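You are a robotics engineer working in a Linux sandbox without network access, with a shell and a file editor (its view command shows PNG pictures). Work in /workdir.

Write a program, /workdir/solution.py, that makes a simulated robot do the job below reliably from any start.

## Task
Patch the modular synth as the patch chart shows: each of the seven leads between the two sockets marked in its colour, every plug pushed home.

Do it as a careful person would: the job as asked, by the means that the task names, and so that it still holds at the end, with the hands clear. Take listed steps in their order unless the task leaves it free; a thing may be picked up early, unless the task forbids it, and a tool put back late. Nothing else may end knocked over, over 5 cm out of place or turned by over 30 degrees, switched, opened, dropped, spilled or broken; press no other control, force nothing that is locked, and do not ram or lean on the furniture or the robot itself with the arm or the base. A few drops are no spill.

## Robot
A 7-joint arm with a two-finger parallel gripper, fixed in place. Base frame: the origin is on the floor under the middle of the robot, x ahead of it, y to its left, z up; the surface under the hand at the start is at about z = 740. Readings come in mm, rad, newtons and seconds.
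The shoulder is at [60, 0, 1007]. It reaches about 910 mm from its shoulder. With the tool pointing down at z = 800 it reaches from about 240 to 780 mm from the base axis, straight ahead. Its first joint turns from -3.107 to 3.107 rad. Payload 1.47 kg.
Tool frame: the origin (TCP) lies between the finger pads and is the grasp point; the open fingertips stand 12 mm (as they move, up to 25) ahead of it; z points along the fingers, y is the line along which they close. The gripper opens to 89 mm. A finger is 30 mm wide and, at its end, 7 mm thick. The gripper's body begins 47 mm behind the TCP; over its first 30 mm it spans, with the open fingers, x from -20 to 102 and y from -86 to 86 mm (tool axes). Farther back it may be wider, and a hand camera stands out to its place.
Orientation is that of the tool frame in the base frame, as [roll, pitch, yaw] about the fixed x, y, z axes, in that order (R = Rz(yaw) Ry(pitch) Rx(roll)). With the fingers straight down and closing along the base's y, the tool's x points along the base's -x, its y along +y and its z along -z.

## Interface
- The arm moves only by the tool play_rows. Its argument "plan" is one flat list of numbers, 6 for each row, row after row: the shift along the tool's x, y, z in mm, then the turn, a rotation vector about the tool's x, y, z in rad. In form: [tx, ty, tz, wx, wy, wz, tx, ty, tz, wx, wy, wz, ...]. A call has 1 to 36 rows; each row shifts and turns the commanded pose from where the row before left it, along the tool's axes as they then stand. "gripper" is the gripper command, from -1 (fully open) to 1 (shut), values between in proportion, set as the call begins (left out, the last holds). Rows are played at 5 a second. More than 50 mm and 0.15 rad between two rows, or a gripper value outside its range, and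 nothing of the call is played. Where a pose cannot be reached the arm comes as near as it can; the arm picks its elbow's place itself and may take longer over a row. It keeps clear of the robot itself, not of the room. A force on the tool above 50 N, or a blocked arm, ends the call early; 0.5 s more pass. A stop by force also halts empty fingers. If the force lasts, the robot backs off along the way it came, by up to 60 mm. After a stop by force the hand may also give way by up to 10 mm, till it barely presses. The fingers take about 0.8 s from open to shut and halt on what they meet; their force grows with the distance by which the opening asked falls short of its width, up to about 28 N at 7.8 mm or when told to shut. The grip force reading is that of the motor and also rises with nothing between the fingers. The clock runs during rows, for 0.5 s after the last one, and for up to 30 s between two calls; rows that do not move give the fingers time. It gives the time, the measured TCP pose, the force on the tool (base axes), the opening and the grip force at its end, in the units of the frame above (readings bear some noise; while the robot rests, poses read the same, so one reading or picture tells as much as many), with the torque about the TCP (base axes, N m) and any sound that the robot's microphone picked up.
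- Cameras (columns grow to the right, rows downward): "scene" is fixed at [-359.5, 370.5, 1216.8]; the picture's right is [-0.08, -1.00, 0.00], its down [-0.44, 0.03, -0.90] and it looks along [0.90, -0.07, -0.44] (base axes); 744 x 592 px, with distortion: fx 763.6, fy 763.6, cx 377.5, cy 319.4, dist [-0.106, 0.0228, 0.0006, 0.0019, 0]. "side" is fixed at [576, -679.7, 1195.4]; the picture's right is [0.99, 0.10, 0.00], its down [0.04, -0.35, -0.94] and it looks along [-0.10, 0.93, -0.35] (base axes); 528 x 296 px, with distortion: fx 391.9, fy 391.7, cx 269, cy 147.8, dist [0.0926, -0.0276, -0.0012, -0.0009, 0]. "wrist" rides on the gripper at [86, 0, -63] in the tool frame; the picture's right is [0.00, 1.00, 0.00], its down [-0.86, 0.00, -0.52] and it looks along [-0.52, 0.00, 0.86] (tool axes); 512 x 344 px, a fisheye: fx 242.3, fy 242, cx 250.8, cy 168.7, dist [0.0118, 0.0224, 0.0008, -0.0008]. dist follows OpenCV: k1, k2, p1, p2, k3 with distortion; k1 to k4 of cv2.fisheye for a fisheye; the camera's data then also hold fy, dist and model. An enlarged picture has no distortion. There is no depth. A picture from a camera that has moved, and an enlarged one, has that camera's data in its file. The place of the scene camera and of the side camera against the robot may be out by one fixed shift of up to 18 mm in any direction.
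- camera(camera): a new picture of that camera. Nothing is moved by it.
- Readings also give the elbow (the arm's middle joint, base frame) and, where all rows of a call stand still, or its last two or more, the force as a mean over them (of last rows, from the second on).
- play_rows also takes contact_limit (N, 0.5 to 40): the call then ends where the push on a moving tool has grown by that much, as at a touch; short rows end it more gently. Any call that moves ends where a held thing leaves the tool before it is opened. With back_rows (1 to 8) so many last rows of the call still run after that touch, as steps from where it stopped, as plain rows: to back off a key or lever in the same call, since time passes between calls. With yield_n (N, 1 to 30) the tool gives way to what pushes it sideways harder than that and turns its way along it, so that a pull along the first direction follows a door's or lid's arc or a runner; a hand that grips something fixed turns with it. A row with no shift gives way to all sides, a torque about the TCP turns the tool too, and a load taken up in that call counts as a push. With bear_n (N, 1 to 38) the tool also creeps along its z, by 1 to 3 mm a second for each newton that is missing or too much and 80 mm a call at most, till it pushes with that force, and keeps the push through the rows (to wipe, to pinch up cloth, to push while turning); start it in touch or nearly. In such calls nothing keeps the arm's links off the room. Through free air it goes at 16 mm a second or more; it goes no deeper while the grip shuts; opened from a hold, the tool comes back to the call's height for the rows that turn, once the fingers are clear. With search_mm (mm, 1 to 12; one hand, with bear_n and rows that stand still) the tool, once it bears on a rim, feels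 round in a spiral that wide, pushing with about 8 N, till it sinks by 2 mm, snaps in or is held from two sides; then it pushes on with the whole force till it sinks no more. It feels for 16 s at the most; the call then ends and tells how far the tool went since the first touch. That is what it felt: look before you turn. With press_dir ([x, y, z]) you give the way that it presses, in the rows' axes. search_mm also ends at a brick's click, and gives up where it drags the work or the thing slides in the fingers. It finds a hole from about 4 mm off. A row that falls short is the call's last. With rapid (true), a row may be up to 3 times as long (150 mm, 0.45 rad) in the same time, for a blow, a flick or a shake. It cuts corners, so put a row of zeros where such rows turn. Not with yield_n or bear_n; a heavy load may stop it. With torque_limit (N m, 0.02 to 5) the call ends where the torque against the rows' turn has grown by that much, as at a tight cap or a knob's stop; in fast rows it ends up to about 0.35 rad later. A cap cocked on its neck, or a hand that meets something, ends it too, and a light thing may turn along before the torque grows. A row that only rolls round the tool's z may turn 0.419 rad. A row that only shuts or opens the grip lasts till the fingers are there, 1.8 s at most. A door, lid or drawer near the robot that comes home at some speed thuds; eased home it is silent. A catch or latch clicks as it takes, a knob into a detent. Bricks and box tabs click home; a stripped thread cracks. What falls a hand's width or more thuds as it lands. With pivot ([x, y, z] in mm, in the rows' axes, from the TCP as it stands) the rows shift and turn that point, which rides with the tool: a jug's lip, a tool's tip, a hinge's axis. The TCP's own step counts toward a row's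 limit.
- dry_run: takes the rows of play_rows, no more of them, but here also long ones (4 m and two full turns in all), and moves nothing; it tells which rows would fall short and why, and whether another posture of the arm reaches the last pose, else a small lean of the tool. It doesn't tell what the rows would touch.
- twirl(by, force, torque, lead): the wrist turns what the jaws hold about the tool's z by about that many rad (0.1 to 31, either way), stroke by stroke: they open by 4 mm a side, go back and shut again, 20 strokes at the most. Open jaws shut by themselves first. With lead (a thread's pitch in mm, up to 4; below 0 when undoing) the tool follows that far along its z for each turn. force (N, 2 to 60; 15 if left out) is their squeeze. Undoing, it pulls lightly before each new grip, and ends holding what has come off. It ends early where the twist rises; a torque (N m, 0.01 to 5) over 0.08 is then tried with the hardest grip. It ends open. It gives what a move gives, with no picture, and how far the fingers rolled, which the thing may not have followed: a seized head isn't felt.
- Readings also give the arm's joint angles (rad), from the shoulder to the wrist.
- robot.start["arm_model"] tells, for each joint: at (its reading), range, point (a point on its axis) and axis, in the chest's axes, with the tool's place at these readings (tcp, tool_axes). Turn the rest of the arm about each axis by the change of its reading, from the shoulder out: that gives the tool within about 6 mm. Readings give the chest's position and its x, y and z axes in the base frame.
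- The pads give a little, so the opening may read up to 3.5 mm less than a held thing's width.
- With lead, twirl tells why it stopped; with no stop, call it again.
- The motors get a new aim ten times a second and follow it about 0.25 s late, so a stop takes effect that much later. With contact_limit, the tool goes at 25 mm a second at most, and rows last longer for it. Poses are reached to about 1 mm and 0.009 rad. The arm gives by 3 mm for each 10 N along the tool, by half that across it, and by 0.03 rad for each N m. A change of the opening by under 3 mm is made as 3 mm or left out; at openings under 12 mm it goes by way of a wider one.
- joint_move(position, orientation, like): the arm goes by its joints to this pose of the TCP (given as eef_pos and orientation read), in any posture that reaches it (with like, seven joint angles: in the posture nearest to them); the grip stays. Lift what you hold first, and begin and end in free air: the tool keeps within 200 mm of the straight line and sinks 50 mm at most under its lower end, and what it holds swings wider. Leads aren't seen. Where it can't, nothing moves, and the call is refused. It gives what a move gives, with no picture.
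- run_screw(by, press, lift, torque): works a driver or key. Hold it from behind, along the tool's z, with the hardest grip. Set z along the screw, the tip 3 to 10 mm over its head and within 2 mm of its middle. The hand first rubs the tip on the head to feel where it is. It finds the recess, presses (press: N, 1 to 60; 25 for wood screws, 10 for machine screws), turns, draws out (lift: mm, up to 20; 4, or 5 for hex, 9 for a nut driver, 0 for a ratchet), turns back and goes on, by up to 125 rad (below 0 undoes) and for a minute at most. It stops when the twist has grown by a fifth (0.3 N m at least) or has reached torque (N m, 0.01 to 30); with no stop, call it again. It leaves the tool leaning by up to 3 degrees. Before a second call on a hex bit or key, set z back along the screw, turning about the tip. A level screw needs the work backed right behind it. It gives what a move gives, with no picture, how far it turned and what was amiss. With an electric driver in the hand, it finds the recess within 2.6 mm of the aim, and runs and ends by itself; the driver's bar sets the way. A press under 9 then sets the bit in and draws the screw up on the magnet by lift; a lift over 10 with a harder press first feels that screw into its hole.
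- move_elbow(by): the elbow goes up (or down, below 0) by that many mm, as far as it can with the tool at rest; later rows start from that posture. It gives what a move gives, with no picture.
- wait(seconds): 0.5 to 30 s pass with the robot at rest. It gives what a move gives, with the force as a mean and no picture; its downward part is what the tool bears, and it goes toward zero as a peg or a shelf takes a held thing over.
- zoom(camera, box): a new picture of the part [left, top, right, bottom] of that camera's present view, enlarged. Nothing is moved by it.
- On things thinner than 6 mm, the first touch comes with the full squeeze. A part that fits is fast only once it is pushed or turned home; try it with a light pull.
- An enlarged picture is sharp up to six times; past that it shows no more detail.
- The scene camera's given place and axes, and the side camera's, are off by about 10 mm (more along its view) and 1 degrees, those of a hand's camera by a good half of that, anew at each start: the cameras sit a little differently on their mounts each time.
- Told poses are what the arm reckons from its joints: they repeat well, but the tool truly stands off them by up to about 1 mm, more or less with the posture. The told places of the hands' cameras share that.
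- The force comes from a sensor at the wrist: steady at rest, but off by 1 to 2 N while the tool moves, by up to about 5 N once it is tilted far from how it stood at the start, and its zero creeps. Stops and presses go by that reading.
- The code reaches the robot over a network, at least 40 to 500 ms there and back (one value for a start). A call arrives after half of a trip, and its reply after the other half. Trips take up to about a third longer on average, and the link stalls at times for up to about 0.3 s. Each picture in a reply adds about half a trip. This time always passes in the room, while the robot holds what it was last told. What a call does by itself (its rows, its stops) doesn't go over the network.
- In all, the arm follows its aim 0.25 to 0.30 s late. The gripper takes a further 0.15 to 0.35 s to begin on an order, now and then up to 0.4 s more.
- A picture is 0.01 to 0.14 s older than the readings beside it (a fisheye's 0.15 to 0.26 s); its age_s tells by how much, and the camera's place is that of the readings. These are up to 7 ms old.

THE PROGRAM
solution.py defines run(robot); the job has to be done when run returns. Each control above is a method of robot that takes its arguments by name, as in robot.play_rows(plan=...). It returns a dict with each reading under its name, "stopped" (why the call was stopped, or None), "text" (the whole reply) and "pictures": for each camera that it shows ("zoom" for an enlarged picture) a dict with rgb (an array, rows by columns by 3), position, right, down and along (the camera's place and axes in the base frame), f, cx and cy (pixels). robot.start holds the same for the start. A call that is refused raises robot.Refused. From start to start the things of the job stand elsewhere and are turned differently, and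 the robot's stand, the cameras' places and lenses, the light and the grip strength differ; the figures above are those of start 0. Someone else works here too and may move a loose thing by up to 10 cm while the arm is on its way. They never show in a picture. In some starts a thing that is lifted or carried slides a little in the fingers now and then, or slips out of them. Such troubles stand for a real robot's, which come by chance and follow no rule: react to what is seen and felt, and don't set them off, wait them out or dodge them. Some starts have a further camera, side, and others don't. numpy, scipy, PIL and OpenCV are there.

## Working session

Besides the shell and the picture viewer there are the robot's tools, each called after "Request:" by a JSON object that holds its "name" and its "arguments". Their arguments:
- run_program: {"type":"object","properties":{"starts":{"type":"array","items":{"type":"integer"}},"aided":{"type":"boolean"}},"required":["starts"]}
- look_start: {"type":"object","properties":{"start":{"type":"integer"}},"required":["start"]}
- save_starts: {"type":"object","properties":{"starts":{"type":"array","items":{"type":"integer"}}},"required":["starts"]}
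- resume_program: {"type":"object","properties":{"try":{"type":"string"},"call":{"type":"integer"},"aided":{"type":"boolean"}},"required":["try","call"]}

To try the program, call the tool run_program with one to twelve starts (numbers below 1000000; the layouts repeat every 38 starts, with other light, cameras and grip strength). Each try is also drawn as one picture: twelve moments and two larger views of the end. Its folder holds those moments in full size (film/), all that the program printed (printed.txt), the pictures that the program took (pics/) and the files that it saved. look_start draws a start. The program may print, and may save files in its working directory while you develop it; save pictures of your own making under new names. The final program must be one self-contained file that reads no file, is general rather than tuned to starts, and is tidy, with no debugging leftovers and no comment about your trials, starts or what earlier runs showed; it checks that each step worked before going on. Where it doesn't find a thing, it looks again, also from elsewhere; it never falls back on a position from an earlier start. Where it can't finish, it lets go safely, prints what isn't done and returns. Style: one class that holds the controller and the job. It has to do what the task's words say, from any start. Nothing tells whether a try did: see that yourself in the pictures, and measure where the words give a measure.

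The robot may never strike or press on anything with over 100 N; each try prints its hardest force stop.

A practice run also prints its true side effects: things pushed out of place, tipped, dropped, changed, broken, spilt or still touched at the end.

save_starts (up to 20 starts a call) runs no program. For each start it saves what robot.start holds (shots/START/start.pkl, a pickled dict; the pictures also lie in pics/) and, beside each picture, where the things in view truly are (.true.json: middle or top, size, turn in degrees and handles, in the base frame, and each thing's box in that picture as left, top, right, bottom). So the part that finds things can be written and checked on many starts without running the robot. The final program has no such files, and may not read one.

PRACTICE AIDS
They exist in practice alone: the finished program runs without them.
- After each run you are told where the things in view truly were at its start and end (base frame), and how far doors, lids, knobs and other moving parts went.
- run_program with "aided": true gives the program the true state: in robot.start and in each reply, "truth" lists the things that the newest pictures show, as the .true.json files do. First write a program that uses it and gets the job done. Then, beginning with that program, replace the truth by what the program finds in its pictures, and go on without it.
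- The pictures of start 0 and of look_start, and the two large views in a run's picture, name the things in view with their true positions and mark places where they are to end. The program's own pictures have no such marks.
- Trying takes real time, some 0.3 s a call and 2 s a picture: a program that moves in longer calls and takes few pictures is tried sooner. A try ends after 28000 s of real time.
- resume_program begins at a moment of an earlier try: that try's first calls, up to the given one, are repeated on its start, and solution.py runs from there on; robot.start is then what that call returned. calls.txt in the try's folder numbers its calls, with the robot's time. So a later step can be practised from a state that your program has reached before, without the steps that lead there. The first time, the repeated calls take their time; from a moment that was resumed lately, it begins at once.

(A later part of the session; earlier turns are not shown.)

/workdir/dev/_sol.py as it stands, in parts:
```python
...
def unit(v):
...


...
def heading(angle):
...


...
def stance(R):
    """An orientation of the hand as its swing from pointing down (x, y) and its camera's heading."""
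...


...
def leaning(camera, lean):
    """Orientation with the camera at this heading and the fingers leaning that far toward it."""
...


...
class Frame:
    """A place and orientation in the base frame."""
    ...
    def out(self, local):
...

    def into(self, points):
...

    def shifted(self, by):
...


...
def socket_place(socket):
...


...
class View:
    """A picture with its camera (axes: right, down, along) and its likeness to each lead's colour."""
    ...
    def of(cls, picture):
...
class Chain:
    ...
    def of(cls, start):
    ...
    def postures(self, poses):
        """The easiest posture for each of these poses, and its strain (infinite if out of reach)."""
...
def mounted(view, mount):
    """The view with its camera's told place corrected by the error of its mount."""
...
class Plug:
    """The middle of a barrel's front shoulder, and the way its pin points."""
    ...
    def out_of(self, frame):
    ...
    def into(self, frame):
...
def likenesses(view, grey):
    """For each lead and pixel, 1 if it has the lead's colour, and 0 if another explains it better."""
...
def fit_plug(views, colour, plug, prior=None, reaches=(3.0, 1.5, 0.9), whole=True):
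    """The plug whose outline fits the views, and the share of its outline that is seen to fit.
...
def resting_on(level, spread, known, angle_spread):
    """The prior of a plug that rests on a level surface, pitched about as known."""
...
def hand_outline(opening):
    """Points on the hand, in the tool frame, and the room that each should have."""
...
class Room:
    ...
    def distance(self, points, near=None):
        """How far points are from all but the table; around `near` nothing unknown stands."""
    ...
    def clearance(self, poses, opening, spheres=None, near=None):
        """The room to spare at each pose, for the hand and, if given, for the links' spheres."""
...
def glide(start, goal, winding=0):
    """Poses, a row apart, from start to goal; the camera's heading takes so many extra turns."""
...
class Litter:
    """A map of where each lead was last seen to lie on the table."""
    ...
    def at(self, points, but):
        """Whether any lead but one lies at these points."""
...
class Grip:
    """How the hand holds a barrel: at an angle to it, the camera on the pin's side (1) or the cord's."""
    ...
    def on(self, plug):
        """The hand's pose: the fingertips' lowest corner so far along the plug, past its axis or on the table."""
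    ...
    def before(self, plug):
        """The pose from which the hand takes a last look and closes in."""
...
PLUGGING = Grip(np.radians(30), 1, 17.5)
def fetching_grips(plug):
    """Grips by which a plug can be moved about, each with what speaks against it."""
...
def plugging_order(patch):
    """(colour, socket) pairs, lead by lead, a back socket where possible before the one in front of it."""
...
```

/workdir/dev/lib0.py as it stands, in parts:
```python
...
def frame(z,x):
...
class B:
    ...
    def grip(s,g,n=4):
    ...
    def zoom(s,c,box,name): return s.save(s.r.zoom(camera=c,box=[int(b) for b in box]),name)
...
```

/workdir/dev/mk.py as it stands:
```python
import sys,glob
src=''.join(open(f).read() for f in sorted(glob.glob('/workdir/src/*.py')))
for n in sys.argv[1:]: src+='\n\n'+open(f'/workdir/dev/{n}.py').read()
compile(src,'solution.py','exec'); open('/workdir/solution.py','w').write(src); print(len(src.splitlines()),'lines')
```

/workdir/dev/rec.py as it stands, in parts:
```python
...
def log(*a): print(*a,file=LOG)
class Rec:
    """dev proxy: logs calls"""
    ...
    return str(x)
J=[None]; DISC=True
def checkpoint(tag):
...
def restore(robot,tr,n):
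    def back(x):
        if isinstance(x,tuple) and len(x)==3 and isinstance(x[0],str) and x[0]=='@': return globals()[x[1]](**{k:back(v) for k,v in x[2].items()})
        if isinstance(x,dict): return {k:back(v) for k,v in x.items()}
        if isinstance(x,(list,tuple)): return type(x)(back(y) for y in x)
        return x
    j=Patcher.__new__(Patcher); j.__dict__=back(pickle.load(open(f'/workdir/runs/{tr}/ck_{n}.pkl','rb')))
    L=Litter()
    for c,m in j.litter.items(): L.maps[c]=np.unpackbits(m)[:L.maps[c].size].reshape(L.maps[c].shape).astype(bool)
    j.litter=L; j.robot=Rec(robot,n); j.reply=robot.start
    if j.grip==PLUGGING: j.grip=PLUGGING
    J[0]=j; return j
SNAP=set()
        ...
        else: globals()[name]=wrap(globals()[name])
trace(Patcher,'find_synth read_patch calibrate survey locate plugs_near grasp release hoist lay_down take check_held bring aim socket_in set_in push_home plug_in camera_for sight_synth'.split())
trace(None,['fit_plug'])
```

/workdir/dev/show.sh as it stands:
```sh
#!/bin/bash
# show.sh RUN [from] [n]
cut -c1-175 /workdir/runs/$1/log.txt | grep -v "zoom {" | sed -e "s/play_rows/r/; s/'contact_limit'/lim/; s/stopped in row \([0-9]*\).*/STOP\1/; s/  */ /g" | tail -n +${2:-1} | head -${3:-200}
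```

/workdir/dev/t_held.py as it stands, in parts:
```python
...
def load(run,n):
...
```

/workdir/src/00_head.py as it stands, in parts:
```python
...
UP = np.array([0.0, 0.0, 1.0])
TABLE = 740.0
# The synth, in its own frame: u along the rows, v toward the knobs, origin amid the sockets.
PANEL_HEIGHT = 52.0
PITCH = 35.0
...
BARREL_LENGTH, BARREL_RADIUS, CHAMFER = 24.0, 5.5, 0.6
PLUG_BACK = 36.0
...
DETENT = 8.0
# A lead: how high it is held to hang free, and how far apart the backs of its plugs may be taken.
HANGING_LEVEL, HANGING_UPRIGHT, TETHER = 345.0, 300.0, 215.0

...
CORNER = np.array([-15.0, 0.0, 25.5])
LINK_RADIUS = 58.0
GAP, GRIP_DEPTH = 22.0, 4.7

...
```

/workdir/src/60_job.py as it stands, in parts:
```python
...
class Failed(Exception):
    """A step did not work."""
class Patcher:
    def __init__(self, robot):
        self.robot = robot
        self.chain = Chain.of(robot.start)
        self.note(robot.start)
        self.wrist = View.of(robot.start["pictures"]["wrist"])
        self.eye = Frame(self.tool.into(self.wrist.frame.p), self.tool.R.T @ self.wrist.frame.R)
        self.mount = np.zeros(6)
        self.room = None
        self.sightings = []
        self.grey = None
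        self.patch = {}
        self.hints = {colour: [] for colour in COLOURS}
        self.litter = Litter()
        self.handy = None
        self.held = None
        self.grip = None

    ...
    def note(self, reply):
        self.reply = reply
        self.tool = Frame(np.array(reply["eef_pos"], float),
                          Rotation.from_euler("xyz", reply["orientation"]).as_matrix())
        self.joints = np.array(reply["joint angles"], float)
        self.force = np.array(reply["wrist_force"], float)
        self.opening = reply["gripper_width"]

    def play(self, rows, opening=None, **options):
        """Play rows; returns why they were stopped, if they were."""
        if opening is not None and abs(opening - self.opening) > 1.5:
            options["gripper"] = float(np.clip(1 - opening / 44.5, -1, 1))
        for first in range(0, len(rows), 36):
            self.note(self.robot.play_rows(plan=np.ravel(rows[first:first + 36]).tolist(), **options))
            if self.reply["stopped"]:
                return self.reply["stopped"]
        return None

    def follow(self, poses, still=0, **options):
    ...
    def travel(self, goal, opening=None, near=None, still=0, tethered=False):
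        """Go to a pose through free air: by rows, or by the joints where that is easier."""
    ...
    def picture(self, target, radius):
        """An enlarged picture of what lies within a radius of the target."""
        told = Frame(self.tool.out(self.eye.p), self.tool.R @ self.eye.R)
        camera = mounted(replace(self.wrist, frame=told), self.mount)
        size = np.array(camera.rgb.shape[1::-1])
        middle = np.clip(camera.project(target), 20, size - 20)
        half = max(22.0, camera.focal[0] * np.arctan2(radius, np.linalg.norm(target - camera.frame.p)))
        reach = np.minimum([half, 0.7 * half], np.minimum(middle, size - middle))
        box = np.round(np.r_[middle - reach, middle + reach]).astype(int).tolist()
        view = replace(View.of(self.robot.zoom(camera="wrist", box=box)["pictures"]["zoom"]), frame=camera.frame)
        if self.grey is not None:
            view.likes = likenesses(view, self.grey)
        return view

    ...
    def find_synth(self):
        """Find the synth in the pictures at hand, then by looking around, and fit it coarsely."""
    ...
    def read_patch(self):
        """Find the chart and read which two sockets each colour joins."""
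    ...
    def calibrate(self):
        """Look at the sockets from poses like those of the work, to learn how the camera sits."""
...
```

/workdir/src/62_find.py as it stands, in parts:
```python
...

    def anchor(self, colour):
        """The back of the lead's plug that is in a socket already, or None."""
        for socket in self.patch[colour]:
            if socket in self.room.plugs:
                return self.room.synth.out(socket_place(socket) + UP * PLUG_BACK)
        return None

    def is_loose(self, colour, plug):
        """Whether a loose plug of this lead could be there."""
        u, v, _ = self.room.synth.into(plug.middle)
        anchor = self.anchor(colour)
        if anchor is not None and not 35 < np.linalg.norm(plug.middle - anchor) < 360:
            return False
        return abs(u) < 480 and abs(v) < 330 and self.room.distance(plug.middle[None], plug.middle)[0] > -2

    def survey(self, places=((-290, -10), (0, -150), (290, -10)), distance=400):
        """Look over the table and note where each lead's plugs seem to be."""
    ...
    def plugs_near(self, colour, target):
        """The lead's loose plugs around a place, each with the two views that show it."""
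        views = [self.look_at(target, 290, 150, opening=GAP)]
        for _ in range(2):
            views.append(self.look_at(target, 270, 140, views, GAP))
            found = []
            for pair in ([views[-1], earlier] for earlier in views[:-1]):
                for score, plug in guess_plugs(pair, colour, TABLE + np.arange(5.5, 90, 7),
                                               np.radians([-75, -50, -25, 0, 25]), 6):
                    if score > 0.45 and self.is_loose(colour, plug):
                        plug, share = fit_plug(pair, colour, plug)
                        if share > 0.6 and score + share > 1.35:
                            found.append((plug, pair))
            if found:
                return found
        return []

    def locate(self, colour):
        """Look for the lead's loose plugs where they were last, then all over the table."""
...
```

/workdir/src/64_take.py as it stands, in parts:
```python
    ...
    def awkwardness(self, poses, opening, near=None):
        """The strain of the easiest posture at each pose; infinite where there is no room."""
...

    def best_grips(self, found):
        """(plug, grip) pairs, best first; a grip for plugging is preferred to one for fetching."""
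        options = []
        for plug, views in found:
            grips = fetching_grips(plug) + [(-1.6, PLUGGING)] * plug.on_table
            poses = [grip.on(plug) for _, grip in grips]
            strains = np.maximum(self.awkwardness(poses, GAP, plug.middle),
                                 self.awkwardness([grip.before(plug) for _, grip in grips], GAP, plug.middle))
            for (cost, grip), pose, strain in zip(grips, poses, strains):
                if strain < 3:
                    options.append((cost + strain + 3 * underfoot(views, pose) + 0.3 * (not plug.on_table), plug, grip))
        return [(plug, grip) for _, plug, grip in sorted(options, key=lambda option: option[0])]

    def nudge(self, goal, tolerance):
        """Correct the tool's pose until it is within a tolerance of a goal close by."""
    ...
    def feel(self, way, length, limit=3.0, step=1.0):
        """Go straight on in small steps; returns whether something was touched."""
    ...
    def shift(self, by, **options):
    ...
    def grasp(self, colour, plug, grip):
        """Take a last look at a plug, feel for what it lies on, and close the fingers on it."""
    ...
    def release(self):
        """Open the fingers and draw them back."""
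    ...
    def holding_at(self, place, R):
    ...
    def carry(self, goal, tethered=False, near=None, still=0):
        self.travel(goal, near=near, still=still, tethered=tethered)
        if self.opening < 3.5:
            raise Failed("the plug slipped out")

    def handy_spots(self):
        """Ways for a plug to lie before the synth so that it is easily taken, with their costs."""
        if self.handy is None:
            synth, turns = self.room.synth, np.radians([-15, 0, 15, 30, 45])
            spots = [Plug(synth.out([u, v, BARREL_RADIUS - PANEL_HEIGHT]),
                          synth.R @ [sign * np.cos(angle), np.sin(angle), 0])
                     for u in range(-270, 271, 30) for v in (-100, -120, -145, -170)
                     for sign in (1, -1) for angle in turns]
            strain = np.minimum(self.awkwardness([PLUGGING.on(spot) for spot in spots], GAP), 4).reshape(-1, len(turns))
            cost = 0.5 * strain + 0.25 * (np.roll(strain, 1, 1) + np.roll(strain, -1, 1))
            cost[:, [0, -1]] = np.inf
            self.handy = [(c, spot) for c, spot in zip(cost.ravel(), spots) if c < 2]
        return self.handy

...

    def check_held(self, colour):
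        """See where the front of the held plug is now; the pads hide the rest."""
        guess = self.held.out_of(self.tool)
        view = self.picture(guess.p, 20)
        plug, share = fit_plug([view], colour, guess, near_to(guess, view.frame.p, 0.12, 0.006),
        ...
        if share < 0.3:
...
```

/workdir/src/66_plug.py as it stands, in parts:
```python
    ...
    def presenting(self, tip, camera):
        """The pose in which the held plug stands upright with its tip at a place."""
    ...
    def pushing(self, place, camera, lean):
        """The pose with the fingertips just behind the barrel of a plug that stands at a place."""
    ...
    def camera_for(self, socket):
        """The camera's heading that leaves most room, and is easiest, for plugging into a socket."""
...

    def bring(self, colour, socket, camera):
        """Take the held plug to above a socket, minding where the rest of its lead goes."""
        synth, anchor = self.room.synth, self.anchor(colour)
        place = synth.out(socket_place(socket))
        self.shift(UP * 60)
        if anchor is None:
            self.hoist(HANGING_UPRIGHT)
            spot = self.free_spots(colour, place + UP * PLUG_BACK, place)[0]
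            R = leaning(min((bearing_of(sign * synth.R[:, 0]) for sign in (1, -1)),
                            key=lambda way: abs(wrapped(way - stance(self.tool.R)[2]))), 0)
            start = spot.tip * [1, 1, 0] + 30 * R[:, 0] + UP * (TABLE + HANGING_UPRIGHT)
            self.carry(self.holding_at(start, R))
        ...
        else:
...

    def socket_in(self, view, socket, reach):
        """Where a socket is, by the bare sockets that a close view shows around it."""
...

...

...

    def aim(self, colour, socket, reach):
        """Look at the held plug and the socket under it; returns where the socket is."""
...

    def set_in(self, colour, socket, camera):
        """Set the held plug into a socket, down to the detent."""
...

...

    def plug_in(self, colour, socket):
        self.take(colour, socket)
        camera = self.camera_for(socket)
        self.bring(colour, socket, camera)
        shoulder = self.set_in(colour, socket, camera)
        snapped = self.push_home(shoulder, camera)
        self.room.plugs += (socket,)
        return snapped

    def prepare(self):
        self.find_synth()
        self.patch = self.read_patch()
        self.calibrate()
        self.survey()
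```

View /workdir/dev/out/m.png

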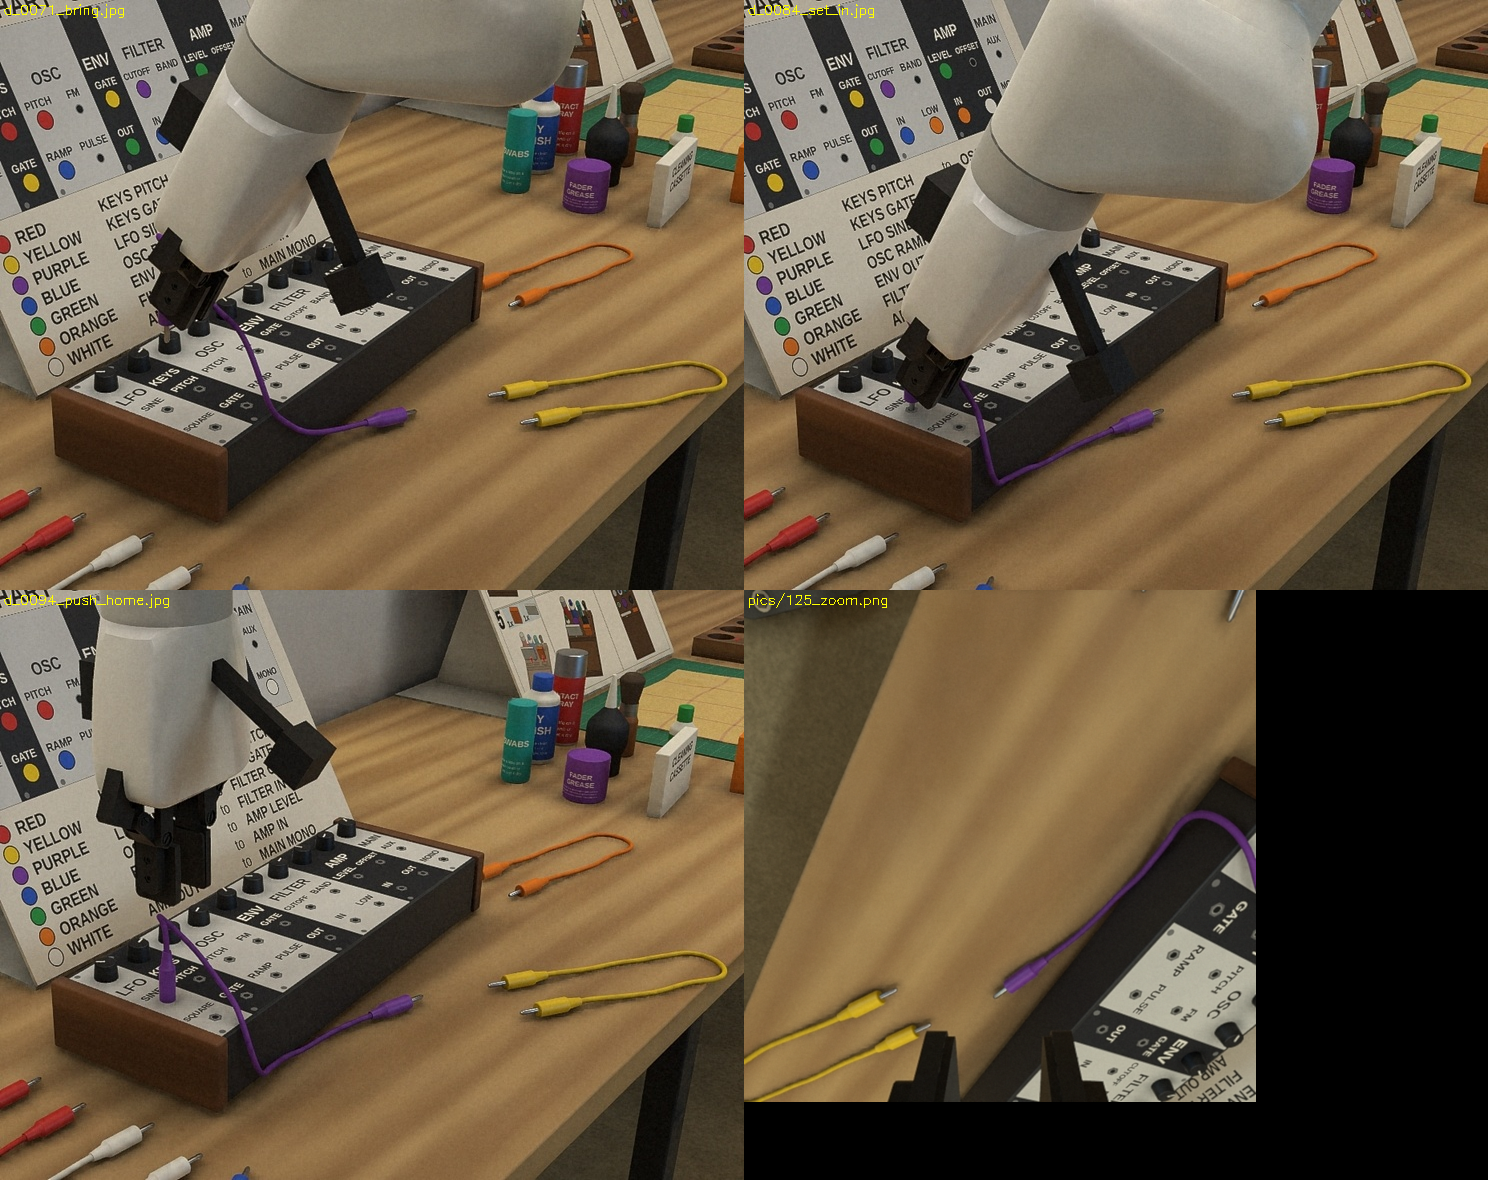

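```bash
cd /workdir; python3 - <<'E'
def sub(p,a,b):
    s=open(p).read(); assert s.count(a)==1,(p,a,s.count(a)); open(p,'w').write(s.replace(a,b))
sub('src/60_job.py','''        view = replace(View.of(self.robot.zoom(camera="wrist", box=box)["pictures"]["zoom"]), frame=camera.frame)
''','''        view = View.of(self.robot.zoom(camera="wrist", box=box)["pictures"]["zoom"])
        R = view.frame.R @ self.eye.R.T
        self.tool = Frame(view.frame.p - R @ self.eye.p, R)
        self.bias = self.tool.p - self.reply["eef_pos"]
        view = mounted(view, self.mount)
''')
sub('src/60_job.py','''        """An enlarged picture of what lies within a radius of the target."""''','''        """An enlarged picture of what lies around a target; the tool's reading is tied to the camera's."""''')
sub('src/60_job.py','''        self.note(robot.start)
''','''        self.bias = np.zeros(3)
        self.note(robot.start)
''')
sub('src/60_job.py','''Frame(np.array(reply["eef_pos"], float),
                          Rotation''','''Frame(reply["eef_pos"] + self.bias,
                          Rotation''')
sub('src/62_find.py','''                        plug, share = fit_plug(pair, colour, plug)
''','''                        plug, share = fit_plug(pair, colour, plug)
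                        if plug.bottom < TABLE + 3:
                            plug, share = fit_plug(pair, colour, plug, resting_on(TABLE, 0.4, plug, 0.1), (1.5, 0.9))
''')
s=open('src/66_plug.py').read()
a=s.index('    def set_in('); b=s.index('    def plug_in(')
s=s[:a]+'''    def depth_in(self, place):
        return place[2] - self.tool.out(self.held.tip)[2]

    def set_in(self, colour, socket, camera):
        """Set the held plug into a socket down to the detent, pecking where the hole is likeliest."""
        place = self.aim(colour, socket, 15)
        self.nudge(self.presenting(place + UP * 9, camera), 2.0)
        place = self.aim(colour, socket, 5)
        along, across = np.meshgrid(np.arange(-6, 6.1, 0.25), np.arange(-3, 3.1, 0.25))
        holes = place + along[..., None] * heading(camera) + across[..., None] * heading(camera + np.pi / 2)
        belief = (1 + (along / 2.0) ** 2 + (across / 0.8) ** 2) ** -2
        for _ in range(12):
            best = np.unravel_index(cv2.GaussianBlur(belief, (0, 0), 2.5).argmax(), belief.shape)
            self.nudge(self.presenting(holes[best] + UP * 2.5, camera), 0.5)
            self.feel(-UP, 6.5)
            if self.depth_in(place) > 0.8:
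                self.feel(-UP, DETENT + 2 - self.depth_in(place), 9)
            if self.depth_in(place) > 4.5:
                return place, self.tool.out(self.held.p)
            missed = np.linalg.norm((holes - self.tool.out(self.held.tip))[..., :2], axis=-1)
            belief *= 1 - 0.9 * np.exp(-missed ** 4)
            self.shift(UP * (self.depth_in(place) + 3.5))
        raise Failed(f"the {colour} plug did not find its socket")

    def push_home(self, place, shoulder, camera):
        """Take a standing plug behind its barrel and push until it is down; returns whether it is."""
        self.play([np.zeros(6)] * 3, opening=NARROW)
        self.held = None
        self.nudge(self.pushing(shoulder, camera, 0.0), 0.6)
        self.play([np.zeros(6)] * 2, opening=0)
        for force in (14, 22, 30, 38):
            self.play([np.zeros(6)] * 6, bear_n=force, yield_n=1, press_dir=(-UP @ self.tool.R).tolist())
            home = self.tool.out(CORNER * [0, 1, 1])[2] < place[2] + BARREL_LENGTH + 2.5
            if home:
                break
        home = home and 5 < self.opening < 8.5
        self.shift(UP * 0.3 * max(0, self.force[2]))
        self.play([np.zeros(6)] * 3, opening=NARROW)
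        self.shift(UP * 60)
        return home

'''+s[b:]
s=s.replace('''        shoulder = self.set_in(colour, socket, camera)
        snapped = self.push_home(shoulder, camera)''','''        snapped = self.push_home(*self.set_in(colour, socket, camera), camera)''')
open('src/66_plug.py','w').write(s)
sub('src/00_head.py','GAP, GRIP_DEPTH = 22.0, 4.7','GAP, NARROW, GRIP_DEPTH = 22.0, 18.0, 4.7')
sub('src/00_head.py','PANEL_HEIGHT = 52.0','PANEL_HEIGHT = 53.0')
sub('dev/rec.py','DISC=True','DISC=False')
sub('dev/rec.py',"    if j.grip==PLUGGING","    j.__dict__.setdefault('bias',np.zeros(3))\n    if j.grip==PLUGGING")
E
cat > dev/e7.py <<'E'
def run(robot):
    j=restore(robot,'018_start0',94); J.append(pickle.load(open('/workdir/shots/0/start.pkl','rb')))
    SNAP.update('grasp hoist lay_down bring set_in push_home'.split())
    try:
        for colour,socket in plugging_order(j.patch)[1:4]:
            print(colour,socket,j.plug_in(colour,socket),j.robot.t); checkpoint(f'{colour} {socket}')
    except Exception as e: print(repr(e)); log(traceback.format_exc())
E
python3 dev/mk.py rec e7
```

```text
1602 lines
```

Request:
{"name": "resume_program", "arguments": {"try": "018_start0", "call": 94}}

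```text
start 0: the program ran to its end; ended at 173 s after 7 calls; force stops 0; side effects: none; picture: runs/019_start0/film.png
truly, at the start (base frame, mm): red patch lead middle [283.0, 505.0, 742.0]; red patch plug middle [331.0, 419.0, 745.0], turned -135.0 degrees; red patch plug middle [364.0, 448.0, 745.0], turned -135.0 degrees; yellow patch lead middle [489.0, -21.0, 742.0]; yellow patch plug middle [442.0, 67.0, 745.0], turned -162.0 degrees; yellow patch plug middle [485.0, 79.0, 745.0], turned -162.0 degrees; purple patch lead middle [802.0, -9.0, 742.0]; purple patch plug middle [735.0, 65.0, 745.0], turned -148.0 degrees; purple patch plug middle [773.0, 86.0, 745.0], turned -147.0 degrees; blue patch lead middle [153.0, 332.0, 742.0]; blue patch plug middle [233.0, 273.0, 745.0], turned -111.0 degrees; blue patch plug middle [250.0, 314.0, 745.0], turned -111.0 degrees; green patch lead middle [442.0, 588.0, 742.0]; green patch plug middle [495.0, 503.0, 745.0], turned -132.0 degrees; green patch plug middle [526.0, 534.0, 745.0], turned -132.0 degrees; orange patch lead middle [719.0, -47.0, 742.0]
truly, at the end (base frame, mm): red patch lead middle [283.0, 505.0, 742.0]; red patch plug middle [331.0, 419.0, 745.0], turned -135.0 degrees; red patch plug middle [364.0, 448.0, 745.0], turned -135.0 degrees; yellow patch lead middle [489.0, -21.0, 743.0]; yellow patch plug middle [442.0, 67.0, 746.0], turned 16.0 degrees; yellow patch plug middle [485.0, 79.0, 745.0], turned -165.0 degrees; purple patch lead middle [394.0, 288.0, 783.0]; purple patch plug middle [395.0, 344.0, 803.0], turned 48.0 degrees; purple patch plug middle [454.0, 176.0, 746.0], turned 29.0 degrees; blue patch lead middle [153.0, 332.0, 742.0]; blue patch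 plug middle [233.0, 273.0, 745.0], turned -111.0 degrees; blue patch plug middle [250.0, 314.0, 745.0], turned -111.0 degrees; green patch lead middle [442.0, 588.0, 742.0]; green patch plug middle [495.0, 503.0, 745.0], turned -132.0 degrees; green patch plug middle [526.0, 534.0, 745.0], turned -132.0 degrees; orange patch lead middle [719.0, -47.0, 742.0]
Failed('the purple plug cannot be reached')
```

```bash
cd /workdir; bash dev/show.sh 019_start0 | grep -v "^ *\[" | head -12; cat > dev/ck.py <<'E'
import sys,json,re,numpy as np,cv2,glob,pickle,types,os
sys.path.insert(0,'/workdir/dev')
S=types.ModuleType('S'); sys.modules['S']=S
exec(''.join(open(f).read() for f in sorted(glob.glob('/workdir/src/*.py'))),S.__dict__)
np.set_printoptions(precision=2,suppress=True,linewidth=200)
def job(tr,n):
    def back(x):
        if isinstance(x,tuple) and len(x)==3 and isinstance(x[0],str) and x[0]=='@': return getattr(S,x[1])(**{k:back(v) for k,v in x[2].items()})
        if isinstance(x,dict): return {k:back(v) for k,v in x.items()}
        if isinstance(x,(list,tuple)): return type(x)(back(y) for y in x)
        return x
    j=S.Patcher.__new__(S.Patcher); j.__dict__=back(pickle.load(open(f'/workdir/runs/{tr}/ck_{n}.pkl','rb')))
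    L=S.Litter()
    for c,m in j.litter.items(): L.maps[c]=np.unpackbits(m)[:L.maps[c].size].reshape(L.maps[c].shape).astype(bool)
    j.litter=L; return j
def view(j,run,n):
    d=json.load(open(f'/workdir/runs/{run}/pics/{n:03d}_zoom.json')); d['rgb']=cv2.imread(f'/workdir/runs/{run}/pics/{n:03d}_zoom.png')[...,::-1].copy()
    v=S.mounted(S.View.of(d),j.mount); v.likes=S.likenesses(v,j.grey); return v
E
cat > dev/t1.py <<'E'
from ck import *
j=job('018_start0',94)
pl=S.Plug(np.array([460.,167,745.]),S.unit([.52,-.85,-.05]))
print(j.room.synth.into(pl.middle), pl.a@j.room.synth.R)
for c,g in S.fetching_grips(pl):
    if g.side==1 and g.along>0 and c<.5: print(round(c,2),round(np.degrees(g.angle)),g.along,round(np.degrees(g.roll)),j.room.clearance([g.on(pl),g.before(pl)],22,near=pl.middle))
E
cd dev; python3 t1.py | head -30
```

```text
> plug_in purple [1,5]
> take purple [1,5]
> locate purple
> plugs_near purple [366.36 180.73 746.26]
< fit_plug [Plug([462.7 166.87 741.9 ],[ 0.51 -0.86 -0.06]),1.00]
< fit_plug [Plug([460.01 166.91 744.93],[ 0.51 -0.86 -0.05]),1.00]
< plugs_near [[Plug([460.01 166.91 744.93],[ 0.51 -0.86 -0.05]),[V,V]]]
< locate [[Plug([460.01 166.91 744.93],[ 0.51 -0.86 -0.05]),[V,V]]]
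! take Failed: the purple plug cannot be reached
! plug_in Failed: the purple plug cannot be reached
Traceback (most recent call last):
 File "solution.py", line 1601, in run
[ -3.39 -68.36 -47.16] [ 0.95 -0.3  -0.05]
0.4 45 12.0 0 [-17.06  -3.81]
0.2 60 14.71354626519124 0 [-8.74  0.07]
0.48 60 21.71354626519124 0 [-8.74 -2.03]
0.05 75 20.14063879557372 0 [-4.39  1.74]
0.33 75 27.14063879557372 0 [-6.49 -0.23]
0.0 89 27.0 0 [-3.7   3.21]
0.28 89 34.0 0 [-5.8   1.51]
0.05 105 3.8593612044262784 0 [-4.45  9.14]
0.33 105 10.859361204426278 0 [-6.43  7.52]
0.2 120 9.286453734808756 0 [-10.09  11.2 ]
0.48 120 16.286453734808756 0 [-10.09   9.35]
0.4 135 11.999999999999998 0 [-18.3   11.63]
```

```bash
cd /workdir; cat > dev/t1.py <<'E'
from ck import *
j=job('018_start0',94)
pl=S.Plug(np.array([460.,167,745.]),S.unit([.52,-.85,-.05]))
for c,g in S.fetching_grips(pl):
    cl=j.room.clearance([g.on(pl),g.before(pl)],22,near=pl.middle)
    if cl.min()>-2: print(round(c,2),round(np.degrees(g.angle)),g.side,round(g.along),round(np.degrees(g.roll)),cl,j.chain.postures([g.on(pl)])[1])
pts,room=S.hand_outline(22)
for g in (S.Grip(np.radians(89),1,27,np.radians(8)),S.Grip(np.radians(89),1,27,np.radians(-8))):
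    P=g.on(pl).out(pts); d=j.room.distance(P,pl.middle)-room; k=np.argsort(d)[:3]; print(pts[k],d[k],j.room.synth.into(P[k]))
E
cd dev; python3 t1.py | head -40
```

```text
0.75 75 1 20 8 [-1.13  9.48] [0.04]
0.9 120 1 9 8 [-1.23 19.85] [0.08]
0.9 120 -1 9 8 [-1.23 19.85] [0.1]
[[-11.   -27.    12.  ]
 [-11.   -27.    -0.33]
 [-11.   -27.   -12.67]] [-2.24 -0.58  1.09] [[ -6.12 -40.76 -32.13]
 [ -6.55 -42.42 -19.92]
 [ -6.98 -44.09  -7.71]]
[[ 14.   -54.   -30.  ]
 [  0.   -54.   -30.  ]
 [-11.   -27.   -12.67]] [-8.01 -7.9  -7.87] [[ 28.3  -14.79  -2.01]
 [ 14.93 -10.62  -1.9 ]
 [ -4.36 -35.13 -15.22]]
```

```bash
cd /workdir; cat > dev/ed.py <<'E'
def sub(p,a,b):
    p='/workdir/'+p; s=open(p).read(); assert s.count(a)==1,(p,a,s.count(a)); open(p,'w').write(s.replace(a,b))
def between(p,a,b,new):
    p='/workdir/'+p; s=open(p).read(); i=s.index(a); k=s.index(b,i+1) if b else len(s); open(p,'w').write(s[:i]+new+s[k:])
E
cd dev; python3 - <<'E'
from ed import *
between('src/64_take.py','    def handy_spots(','    def check_held(','''    def handy_spots(self, colour):
        """Ways for a plug to lie before the synth, by direction, u, v and turn, and how hard each is to take."""
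        synth, turns = self.room.synth, np.radians([-15, 0, 15, 30, 45])
        sign, u, v, angle = np.meshgrid([1, -1], np.arange(-300, 301, 30), [-100, -120, -145, -170], turns, indexing="ij")
        p = synth.out(np.stack([u, v, 0 * angle + BARREL_RADIUS - PANEL_HEIGHT], -1))
        a = np.stack([sign * np.cos(angle), np.sin(angle), 0 * angle], -1) @ synth.R.T
        if self.handy is None:
            poses = [PLUGGING.on(Plug(*spot)) for spot in zip(p.reshape(-1, 3), a.reshape(-1, 3))]
            strain = np.minimum(self.awkwardness(poses, GAP), 4).reshape(u.shape)
            self.handy = ndimage.convolve1d(strain, [0.25, 0.5, 0.25], mode="constant", cval=4.0)
        along, across = (ticks.reshape(-1, 1, 1, 1, 1, 1) for ticks in np.mgrid[-40:81:5, -35:36:5])
        weights = np.exp(-((along - 15) / 45) ** 2 - (across / 25) ** 2)[..., 0]
        litter = (self.litter.at(p - along * a + across * np.cross(UP, a), colour) * weights).sum(0) / weights.sum()
        return Plug(p, a), self.handy + 25 * litter

    def spot_for(self, colour, socket):
        """Where to lay the held plug: clear of other leads, near its socket and within its cord's reach."""
        spots, costs = self.handy_spots(colour)
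        place, anchor = self.room.synth.out(socket_place(socket)), self.anchor(colour)
        backs = spots.p - PLUG_BACK * spots.a
        if anchor is None:
            trailing = np.full(costs.shape[:2], np.inf)
            ends = np.minimum(costs[..., :3], 3).mean((2, 3))
            trailing[0, 12:], trailing[1, :-12] = ends[1, :-12], ends[0, 12:]
            local = self.room.synth.into(backs)
            costs = (costs + 0.6 * trailing[..., None, None] + ((local[..., 1] + 135) / 45) ** 2
                     + np.maximum(0, np.linalg.norm((backs - place)[..., :2], axis=-1) - 140) / 50)
        else:
            cord = backs - anchor
            length = np.linalg.norm(cord, axis=-1)
            costs = (costs + np.linalg.norm(spots.p - place, axis=-1) / 600 + np.maximum(0, 110 - length) / 30
                     + np.maximum(0, length - TETHER + 35) / 15 + np.maximum(0, 20 - (cord * spots.a).sum(-1)) / 80)
        order = np.argsort(costs, axis=None)[:30]
        best = [Plug(spots.p.reshape(-1, 3)[k], spots.a.reshape(-1, 3)[k]) for k in order]
        return best[np.argmin(costs.ravel()[order] + self.awkwardness([self.laying(spot) for spot in best], GAP))]

    def laying(self, spot):
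        return replace(self.grip, roll=0.0).on(spot)

    def hoist(self):
        """Lift the whole lead by the held plug, and take it around the synth to its front."""
        synth, R = self.room.synth, leaning(stance(self.tool.R)[2], 0)
        above = self.tool.out(self.held.middle) * [1, 1, 0]
        above = above * np.clip(np.linalg.norm(above), 270, 620) / np.linalg.norm(above) + UP * (TABLE + HANGING)
        self.carry(self.holding_at(above, R), near=self.tool.p)
        u, v, w = synth.into(above)
        if v > -90 and abs(u) > 150:
            self.carry(self.holding_at(synth.out([np.sign(u) * max(abs(u), 250), -130, w]), R))

    def lay_down(self, colour, socket):
        """Lay the held plug on a handy spot; a free lead is laid out behind it along the synth's front."""
        synth, free = self.room.synth, self.anchor(colour) is None
        spot = self.spot_for(colour, socket)
        pose = self.laying(spot)
        self.follow(glide(self.tool, self.grip.before(self.held.out_of(self.tool))))
        if free:
            self.hoist()
            u, way = synth.into(spot.p)[0], np.sign(spot.a @ synth.R[:, 0])
            R = self.laying(Plug(spot.p, way * synth.R[:, 0])).R
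            for back, v, height in ((310, -125, HANGING), (290, -125, HANGING - 110), (140, -150, 110)):
                self.carry(self.holding_at(synth.out([u - way * back, v, height - PANEL_HEIGHT]), R), height < HANGING)
        else:
            self.carry(Frame(self.tool.p * [1, 1, 0] + UP * (TABLE + 125), self.tool.R), True)
            self.carry(pose.shifted(UP * 90), True)
        self.carry(pose.shifted(UP * 5), True)
        self.feel(-UP, 4.5, step=1.5)
        self.hints[colour] = [spot.middle]
        if free:
            self.waiting[colour] = spot
            self.hints[colour] = [synth.out([u - way * 340, -130, BARREL_RADIUS - PANEL_HEIGHT])]
        self.release()

    def take(self, colour, socket):
        """Get a plug of this lead into the grip for plugging, first laying the lead handy."""
        for _ in range(5):
            options = self.best_grips(self.locate(colour), self.anchor(colour) is not None)
            if not options:
                raise Failed(f"the {colour} plug cannot be reached")
            self.grasp(colour, *options[0])
            if self.grip is PLUGGING:
                return self.check_held(colour)
            self.lay_down(colour, socket)
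        raise Failed(f"the {colour} plug does not stay where it is laid")

''')
sub('src/64_take.py','''    def best_grips(self, found):
        """(plug, grip) pairs, best first; a grip for plugging is preferred to one for fetching."""''','''    def best_grips(self, found, ready):
        """(plug, grip) pairs, best first; once the lead lies ready, the grip for plugging is preferred."""''')
sub('src/64_take.py',"[(-1.6, PLUGGING)] * plug.on_table","[(-1.6, PLUGGING)] * (ready and plug.on_table)")
sub('src/64_take.py','''        self.travel(goal, near=near, still=still, tethered=tethered)
        if self.opening < 3.5:
            raise Failed("the plug slipped out")
''','''        self.travel(goal, near=near, still=still, tethered=tethered)
''')
sub('src/60_job.py','''            if self.reply["stopped"]:
                return self.reply["stopped"]
''','''            if self.held and self.opening < 2:
                raise Failed("the plug slipped out of the fingers")
            if self.reply["stopped"]:
                return self.reply["stopped"]
''')
sub('src/60_job.py','''        self.handy = None
''','''        self.waiting = {}
        self.handy = None
''')
sub('src/00_head.py','HANGING_LEVEL, HANGING_UPRIGHT, TETHER = 345.0, 300.0, 215.0','HANGING, TETHER = 345.0, 215.0')
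between('src/62_find.py','    def anchor(','    def is_loose(','''    def anchor(self, colour):
        """The back of the lead's plug that is in a socket already or was laid down to wait, or None."""
        for socket in self.patch[colour]:
            if socket in self.room.plugs:
                return self.room.synth.out(socket_place(socket) + UP * PLUG_BACK)
        return self.waiting[colour].back if colour in self.waiting else None

''')
sub('src/62_find.py','not 35 < np.linalg.norm(plug.middle - anchor) < 360','not 45 < np.linalg.norm(plug.middle - anchor) < 380')
between('src/66_plug.py','    def bring(','    def socket_in(','''    def bring(self, colour, socket, camera):
        """Take the held plug to above a socket; a lead's second plug draws the loop behind the sockets."""
        synth, anchor = self.room.synth, self.anchor(colour)
        self.shift(UP * 60 + 25 * unit(anchor - self.tool.p))
        if colour not in self.waiting:
            middle = (synth.into(anchor)[0] + socket_place(socket)[0]) / 2
            for v, height in ((-40, 140), (85, 130), (85, 85)):
                self.carry(self.presenting(synth.out([middle, v, height]), camera), True)
        self.carry(self.presenting(synth.out(socket_place(socket) + UP * 48), camera), True, still=2)

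''')
between('src/66_plug.py','    def plug_in(',None,'''    def plug_in(self, colour, socket):
        self.take(colour, socket)
        camera = self.camera_for(socket)
        self.bring(colour, socket, camera)
        home = self.push_home(*self.set_in(colour, socket, camera), camera)
        self.room.plugs += (socket,)
        if colour in self.waiting:
            self.hints[colour] = [self.waiting.pop(colour).middle]
        return home

    def prepare(self):
        self.find_synth()
        self.patch = self.read_patch()
        self.calibrate()
        self.survey()
''')
sub('dev/rec.py',"j.__dict__.setdefault('bias',np.zeros(3))","j.__dict__.setdefault('bias',np.zeros(3)); j.__dict__.setdefault('waiting',{})")
sub('dev/rec.py',"hoist lay_down take","hoist lay_down spot_for take")
E
cat > e6.py <<'E'
def run(robot):
    j=Patcher(Rec(robot)); J[0]=j; J.append(robot.start)
    SNAP.update('lay_down bring push_home'.split())
    try:
        j.prepare(); checkpoint('prepared')
        for colour,socket in plugging_order(j.patch)[:4]:
            print(colour,socket,j.plug_in(colour,socket),j.robot.t); checkpoint(f'{colour} {socket}')
    except Exception as e: print(repr(e)); log(traceback.format_exc())
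E
cd ..; python3 dev/mk.py rec e6; cat > dev/t1.py <<'E'
from ck import *
import time
j=job('018_start0',23); j.waiting={}; j.grip=S.Grip(np.radians(75),1,20)
for c,s in S.plugging_order(j.patch)[::2]:
    t=time.time(); sp=j.spot_for(c,s); print(c,s,j.room.synth.into(sp.p),sp.a@j.room.synth.R,round(time.time()-t,1))
print(j.handy[:,::2,1,2])
E
cd dev; python3 t1.py
```

```text
1606 lines
purple (1, 0) [-120.  -100.   -47.5] [-0.87  0.5   0.  ] 0.7
red (1, 1) [ -90.  -100.   -47.5] [-0.87  0.5   0.  ] 0.0
yellow (1, 4) [ -60.  -120.   -47.5] [-0.97  0.26  0.  ] 0.0
green (1, 7) [ 210.  -100.   -47.5] [0.87 0.5  0.  ] 0.0
blue (0, 2) [ -60.  -120.   -47.5] [-0.97  0.26  0.  ] 0.0
orange (0, 6) [ -60.  -120.   -47.5] [-0.97  0.26  0.  ] 0.0
white (0, 8) [ 240.  -120.   -47.5] [0.87 0.5  0.  ] 0.0
[[4.   4.   4.   3.31 0.45 0.9  0.76 0.88 0.6  0.57 0.22]
 [0.44 0.49 0.23 0.19 0.16 0.14 0.14 3.03 4.   4.   4.  ]]
```

Request:
{"name": "run_program", "arguments": {"starts": [0,1,5,8]}}

```text
start 0: the program ran to its end; ended at 312 s after 186 calls; force stops 0; side effects: none; picture: runs/020_start0/film.png
truly, at the start (base frame, mm): red patch lead middle [283.0, 505.0, 742.0]; red patch plug middle [331.0, 419.0, 745.0], turned -135.0 degrees; red patch plug middle [364.0, 448.0, 745.0], turned -135.0 degrees; yellow patch lead middle [489.0, -21.0, 742.0]; yellow patch plug middle [442.0, 67.0, 745.0], turned -162.0 degrees; yellow patch plug middle [485.0, 79.0, 745.0], turned -162.0 degrees; purple patch lead middle [802.0, -9.0, 742.0]; purple patch plug middle [735.0, 65.0, 745.0], turned -148.0 degrees; purple patch plug middle [773.0, 86.0, 745.0], turned -147.0 degrees; blue patch lead middle [153.0, 332.0, 742.0]; blue patch plug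 middle [233.0, 273.0, 745.0], turned -111.0 degrees; blue patch plug middle [250.0, 314.0, 745.0], turned -111.0 degrees; green patch lead middle [442.0, 588.0, 742.0]; green patch plug middle [495.0, 503.0, 745.0], turned -132.0 degrees; green patch plug middle [526.0, 534.0, 745.0], turned -132.0 degrees; orange patch lead middle [719.0, -47.0, 742.0]
truly, at the end (base frame, mm): red patch lead middle [283.0, 505.0, 742.0]; red patch plug middle [331.0, 419.0, 745.0], turned -139.0 degrees; red patch plug middle [364.0, 448.0, 745.0], turned -135.0 degrees; yellow patch lead middle [489.0, -21.0, 742.0]; yellow patch plug middle [442.0, 67.0, 745.0], turned -165.0 degrees; yellow patch plug middle [485.0, 79.0, 745.0], turned -165.0 degrees; purple patch lead middle [322.0, 301.0, 766.0]; purple patch plug middle [366.0, 179.0, 746.0], turned 36.0 degrees; purple patch plug middle [295.0, 377.0, 746.0], turned 134.0 degrees; blue patch lead middle [172.0, 316.0, 743.0]; blue patch plug middle [244.0, 258.0, 746.0], turned -115.0 degrees; blue patch plug middle [264.0, 272.0, 746.0], turned -125.0 degrees; green patch lead middle [442.0, 588.0, 742.0]; green patch plug middle [495.0, 503.0, 745.0], turned -132.0 degrees; green patch plug middle [526.0, 534.0, 745.0], turned -132.0 degrees; orange patch lead middle [719.0, -47.0, 743.0]
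purple (1, 0) False 158.1
Failed('the purple plug does not stay where it is laid')

start 1: the program ran to its end; ended at 107 s after 55 calls; force stops 0; side effects: none; picture: runs/020_start1/film.png
truly, at the start (base frame, mm): red patch lead middle [328.0, 577.0, 744.0]; red patch plug middle [381.0, 492.0, 745.0], turned -138.0 degrees; red patch plug middle [408.0, 523.0, 745.0], turned -50.0 degrees; yellow patch lead middle [671.0, -27.0, 742.0]; yellow patch plug middle [603.0, 46.0, 745.0], turned -148.0 degrees; yellow patch plug middle [641.0, 68.0, 745.0], turned -147.0 degrees; purple patch lead middle [867.0, 93.0, 742.0]; purple patch plug middle [790.0, 156.0, 745.0], turned -140.0 degrees; purple patch plug middle [825.0, 183.0, 745.0], turned -139.0 degrees; blue patch lead middle [307.0, 375.0, 742.0]; blue patch plug middle [372.0, 300.0, 745.0], turned -124.0 degrees; blue patch plug middle [398.0, 335.0, 745.0], turned -124.0 degrees; green patch lead middle [374.0, 606.0, 744.0]; green patch plug middle [451.0, 551.0, 745.0], turned -109.0 degrees; green patch plug middle [476.0, 585.0, 745.0], turned -131.0 degrees; orange patch lead middle [794.0, 31.0, 742.0]
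truly, at the end (base frame, mm): red patch lead middle [328.0, 577.0, 744.0]; red patch plug middle [381.0, 492.0, 745.0], turned -138.0 degrees; red patch plug middle [408.0, 523.0, 745.0], turned -50.0 degrees; yellow patch lead middle [671.0, -27.0, 742.0]; yellow patch plug middle [603.0, 46.0, 745.0], turned -150.0 degrees; yellow patch plug middle [642.0, 68.0, 746.0], turned -150.0 degrees; purple patch lead middle [505.0, 176.0, 743.0]; purple patch plug middle [448.0, 309.0, 746.0], turned -75.0 degrees; purple patch plug middle [644.0, 138.0, 746.0], turned -96.0 degrees; blue patch lead middle [307.0, 375.0, 742.0]; blue patch plug middle [372.0, 300.0, 745.0], turned -124.0 degrees; blue patch plug middle [398.0, 335.0, 745.0], turned -124.0 degrees; green patch lead middle [374.0, 606.0, 744.0]; green patch plug middle [451.0, 551.0, 745.0], turned -109.0 degrees; green patch plug middle [476.0, 585.0, 745.0], turned -131.0 degrees; orange patch lead middle [790.0, 28.0, 743.0]
Failed("the fingers did not close on the purple plug's barrel")

start 5: the program ran to its end; ended at 116 s after 61 calls; force stops 0; side effects: mod purple lead b is still touched; picture: runs/020_start5/film.png
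truly, at the start (base frame, mm): red patch lead middle [517.0, 242.0, 742.0]; red patch plug middle [484.0, 148.0, 745.0], turned 177.0 degrees; red patch plug middle [528.0, 143.0, 745.0], turned 176.0 degrees; yellow patch lead middle [297.0, -313.0, 742.0]; yellow patch plug middle [313.0, -214.0, 745.0], turned 160.0 degrees; yellow patch plug middle [354.0, -231.0, 745.0], turned 161.0 degrees; purple patch lead middle [523.0, -513.0, 744.0]; purple patch plug middle [538.0, -415.0, 745.0], turned -111.0 degrees; purple patch plug middle [572.0, -429.0, 745.0], turned 163.0 degrees; blue patch lead middle [367.0, 52.0, 742.0]; blue patch plug middle [351.0, -33.0, 745.0], turned 167.0 degrees; blue patch plug middle [393.0, -46.0, 745.0], turned 160.0 degrees; green patch lead middle [592.0, 229.0, 742.0]; green patch plug middle [598.0, 130.0, 745.0], turned -161.0 degrees; green patch plug middle [640.0, 142.0, 745.0], turned -161.0 degrees; orange patch lead middle [478.0, -487.0, 743.0]
truly, at the end (base frame, mm): red patch lead middle [517.0, 242.0, 742.0]; red patch plug middle [484.0, 148.0, 745.0], turned 177.0 degrees; red patch plug middle [528.0, 143.0, 745.0], turned 176.0 degrees; yellow patch lead middle [297.0, -313.0, 742.0]; yellow patch plug middle [313.0, -214.0, 746.0], turned -22.0 degrees; yellow patch plug middle [354.0, -231.0, 745.0], turned 158.0 degrees; purple patch lead middle [480.0, -82.0, 872.0]; purple patch plug middle [400.0, -86.0, 759.0], turned 33.0 degrees; purple patch plug middle [487.0, -4.0, 865.0], turned 1.0 degrees; blue patch lead middle [367.0, 52.0, 742.0]; blue patch plug middle [351.0, -33.0, 745.0], turned 167.0 degrees; blue patch plug middle [393.0, -46.0, 745.0], turned 160.0 degrees; green patch lead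 middle [592.0, 229.0, 742.0]; green patch plug middle [598.0, 130.0, 745.0], turned -161.0 degrees; green patch plug middle [640.0, 142.0, 745.0], turned -161.0 degrees; orange patch lead middle [513.0, -456.0, 743.0]
Failed('no clear way')

start 8: the program ran to its end; ended at 55 s after 30 calls; force stops 0; side effects: none; picture: runs/020_start8/film.png
truly, at the start (base frame, mm): red patch lead middle [515.0, 183.0, 742.0]; red patch plug middle [482.0, 90.0, 745.0], turned 175.0 degrees; red patch plug middle [525.0, 85.0, 745.0], turned 175.0 degrees; yellow patch lead middle [317.0, -362.0, 742.0]; yellow patch plug middle [270.0, -274.0, 745.0], turned -162.0 degrees; yellow patch plug middle [313.0, -262.0, 745.0], turned -161.0 degrees; purple patch lead middle [511.0, -578.0, 743.0]; purple patch plug middle [521.0, -479.0, 745.0], turned -109.0 degrees; purple patch plug middle [563.0, -492.0, 745.0], turned -180.0 degrees; blue patch lead middle [374.0, 20.0, 742.0]; blue patch plug middle [319.0, -62.0, 745.0], turned 161.0 degrees; blue patch plug middle [360.0, -78.0, 745.0], turned 160.0 degrees; green patch lead middle [592.0, 182.0, 742.0]; green patch plug middle [593.0, 83.0, 745.0], turned -163.0 degrees; green patch plug middle [636.0, 93.0, 745.0], turned -163.0 degrees; orange patch lead middle [530.0, -508.0, 743.0]
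truly, at the end (base frame, mm): red patch lead middle [515.0, 183.0, 742.0]; red patch plug middle [482.0, 90.0, 745.0], turned 175.0 degrees; red patch plug middle [525.0, 85.0, 745.0], turned 175.0 degrees; yellow patch lead middle [317.0, -362.0, 742.0]; yellow patch plug middle [270.0, -274.0, 745.0], turned -162.0 degrees; yellow patch plug middle [313.0, -262.0, 745.0], turned -161.0 degrees; purple patch lead middle [511.0, -578.0, 743.0]; purple patch plug middle [521.0, -479.0, 745.0], turned -108.0 degrees; purple patch plug middle [563.0, -492.0, 745.0], turned -179.0 degrees; blue patch lead middle [374.0, 20.0, 742.0]; blue patch plug middle [319.0, -62.0, 745.0], turned 161.0 degrees; blue patch plug middle [360.0, -78.0, 745.0], turned 160.0 degrees; green patch lead middle [592.0, 182.0, 742.0]; green patch plug middle [593.0, 83.0, 745.0], turned -163.0 degrees; green patch plug middle [636.0, 93.0, 745.0], turned -163.0 degrees; orange patch lead middle [530.0, -508.0, 743.0]
Failed('the fingers met something beside the purple plug')
```

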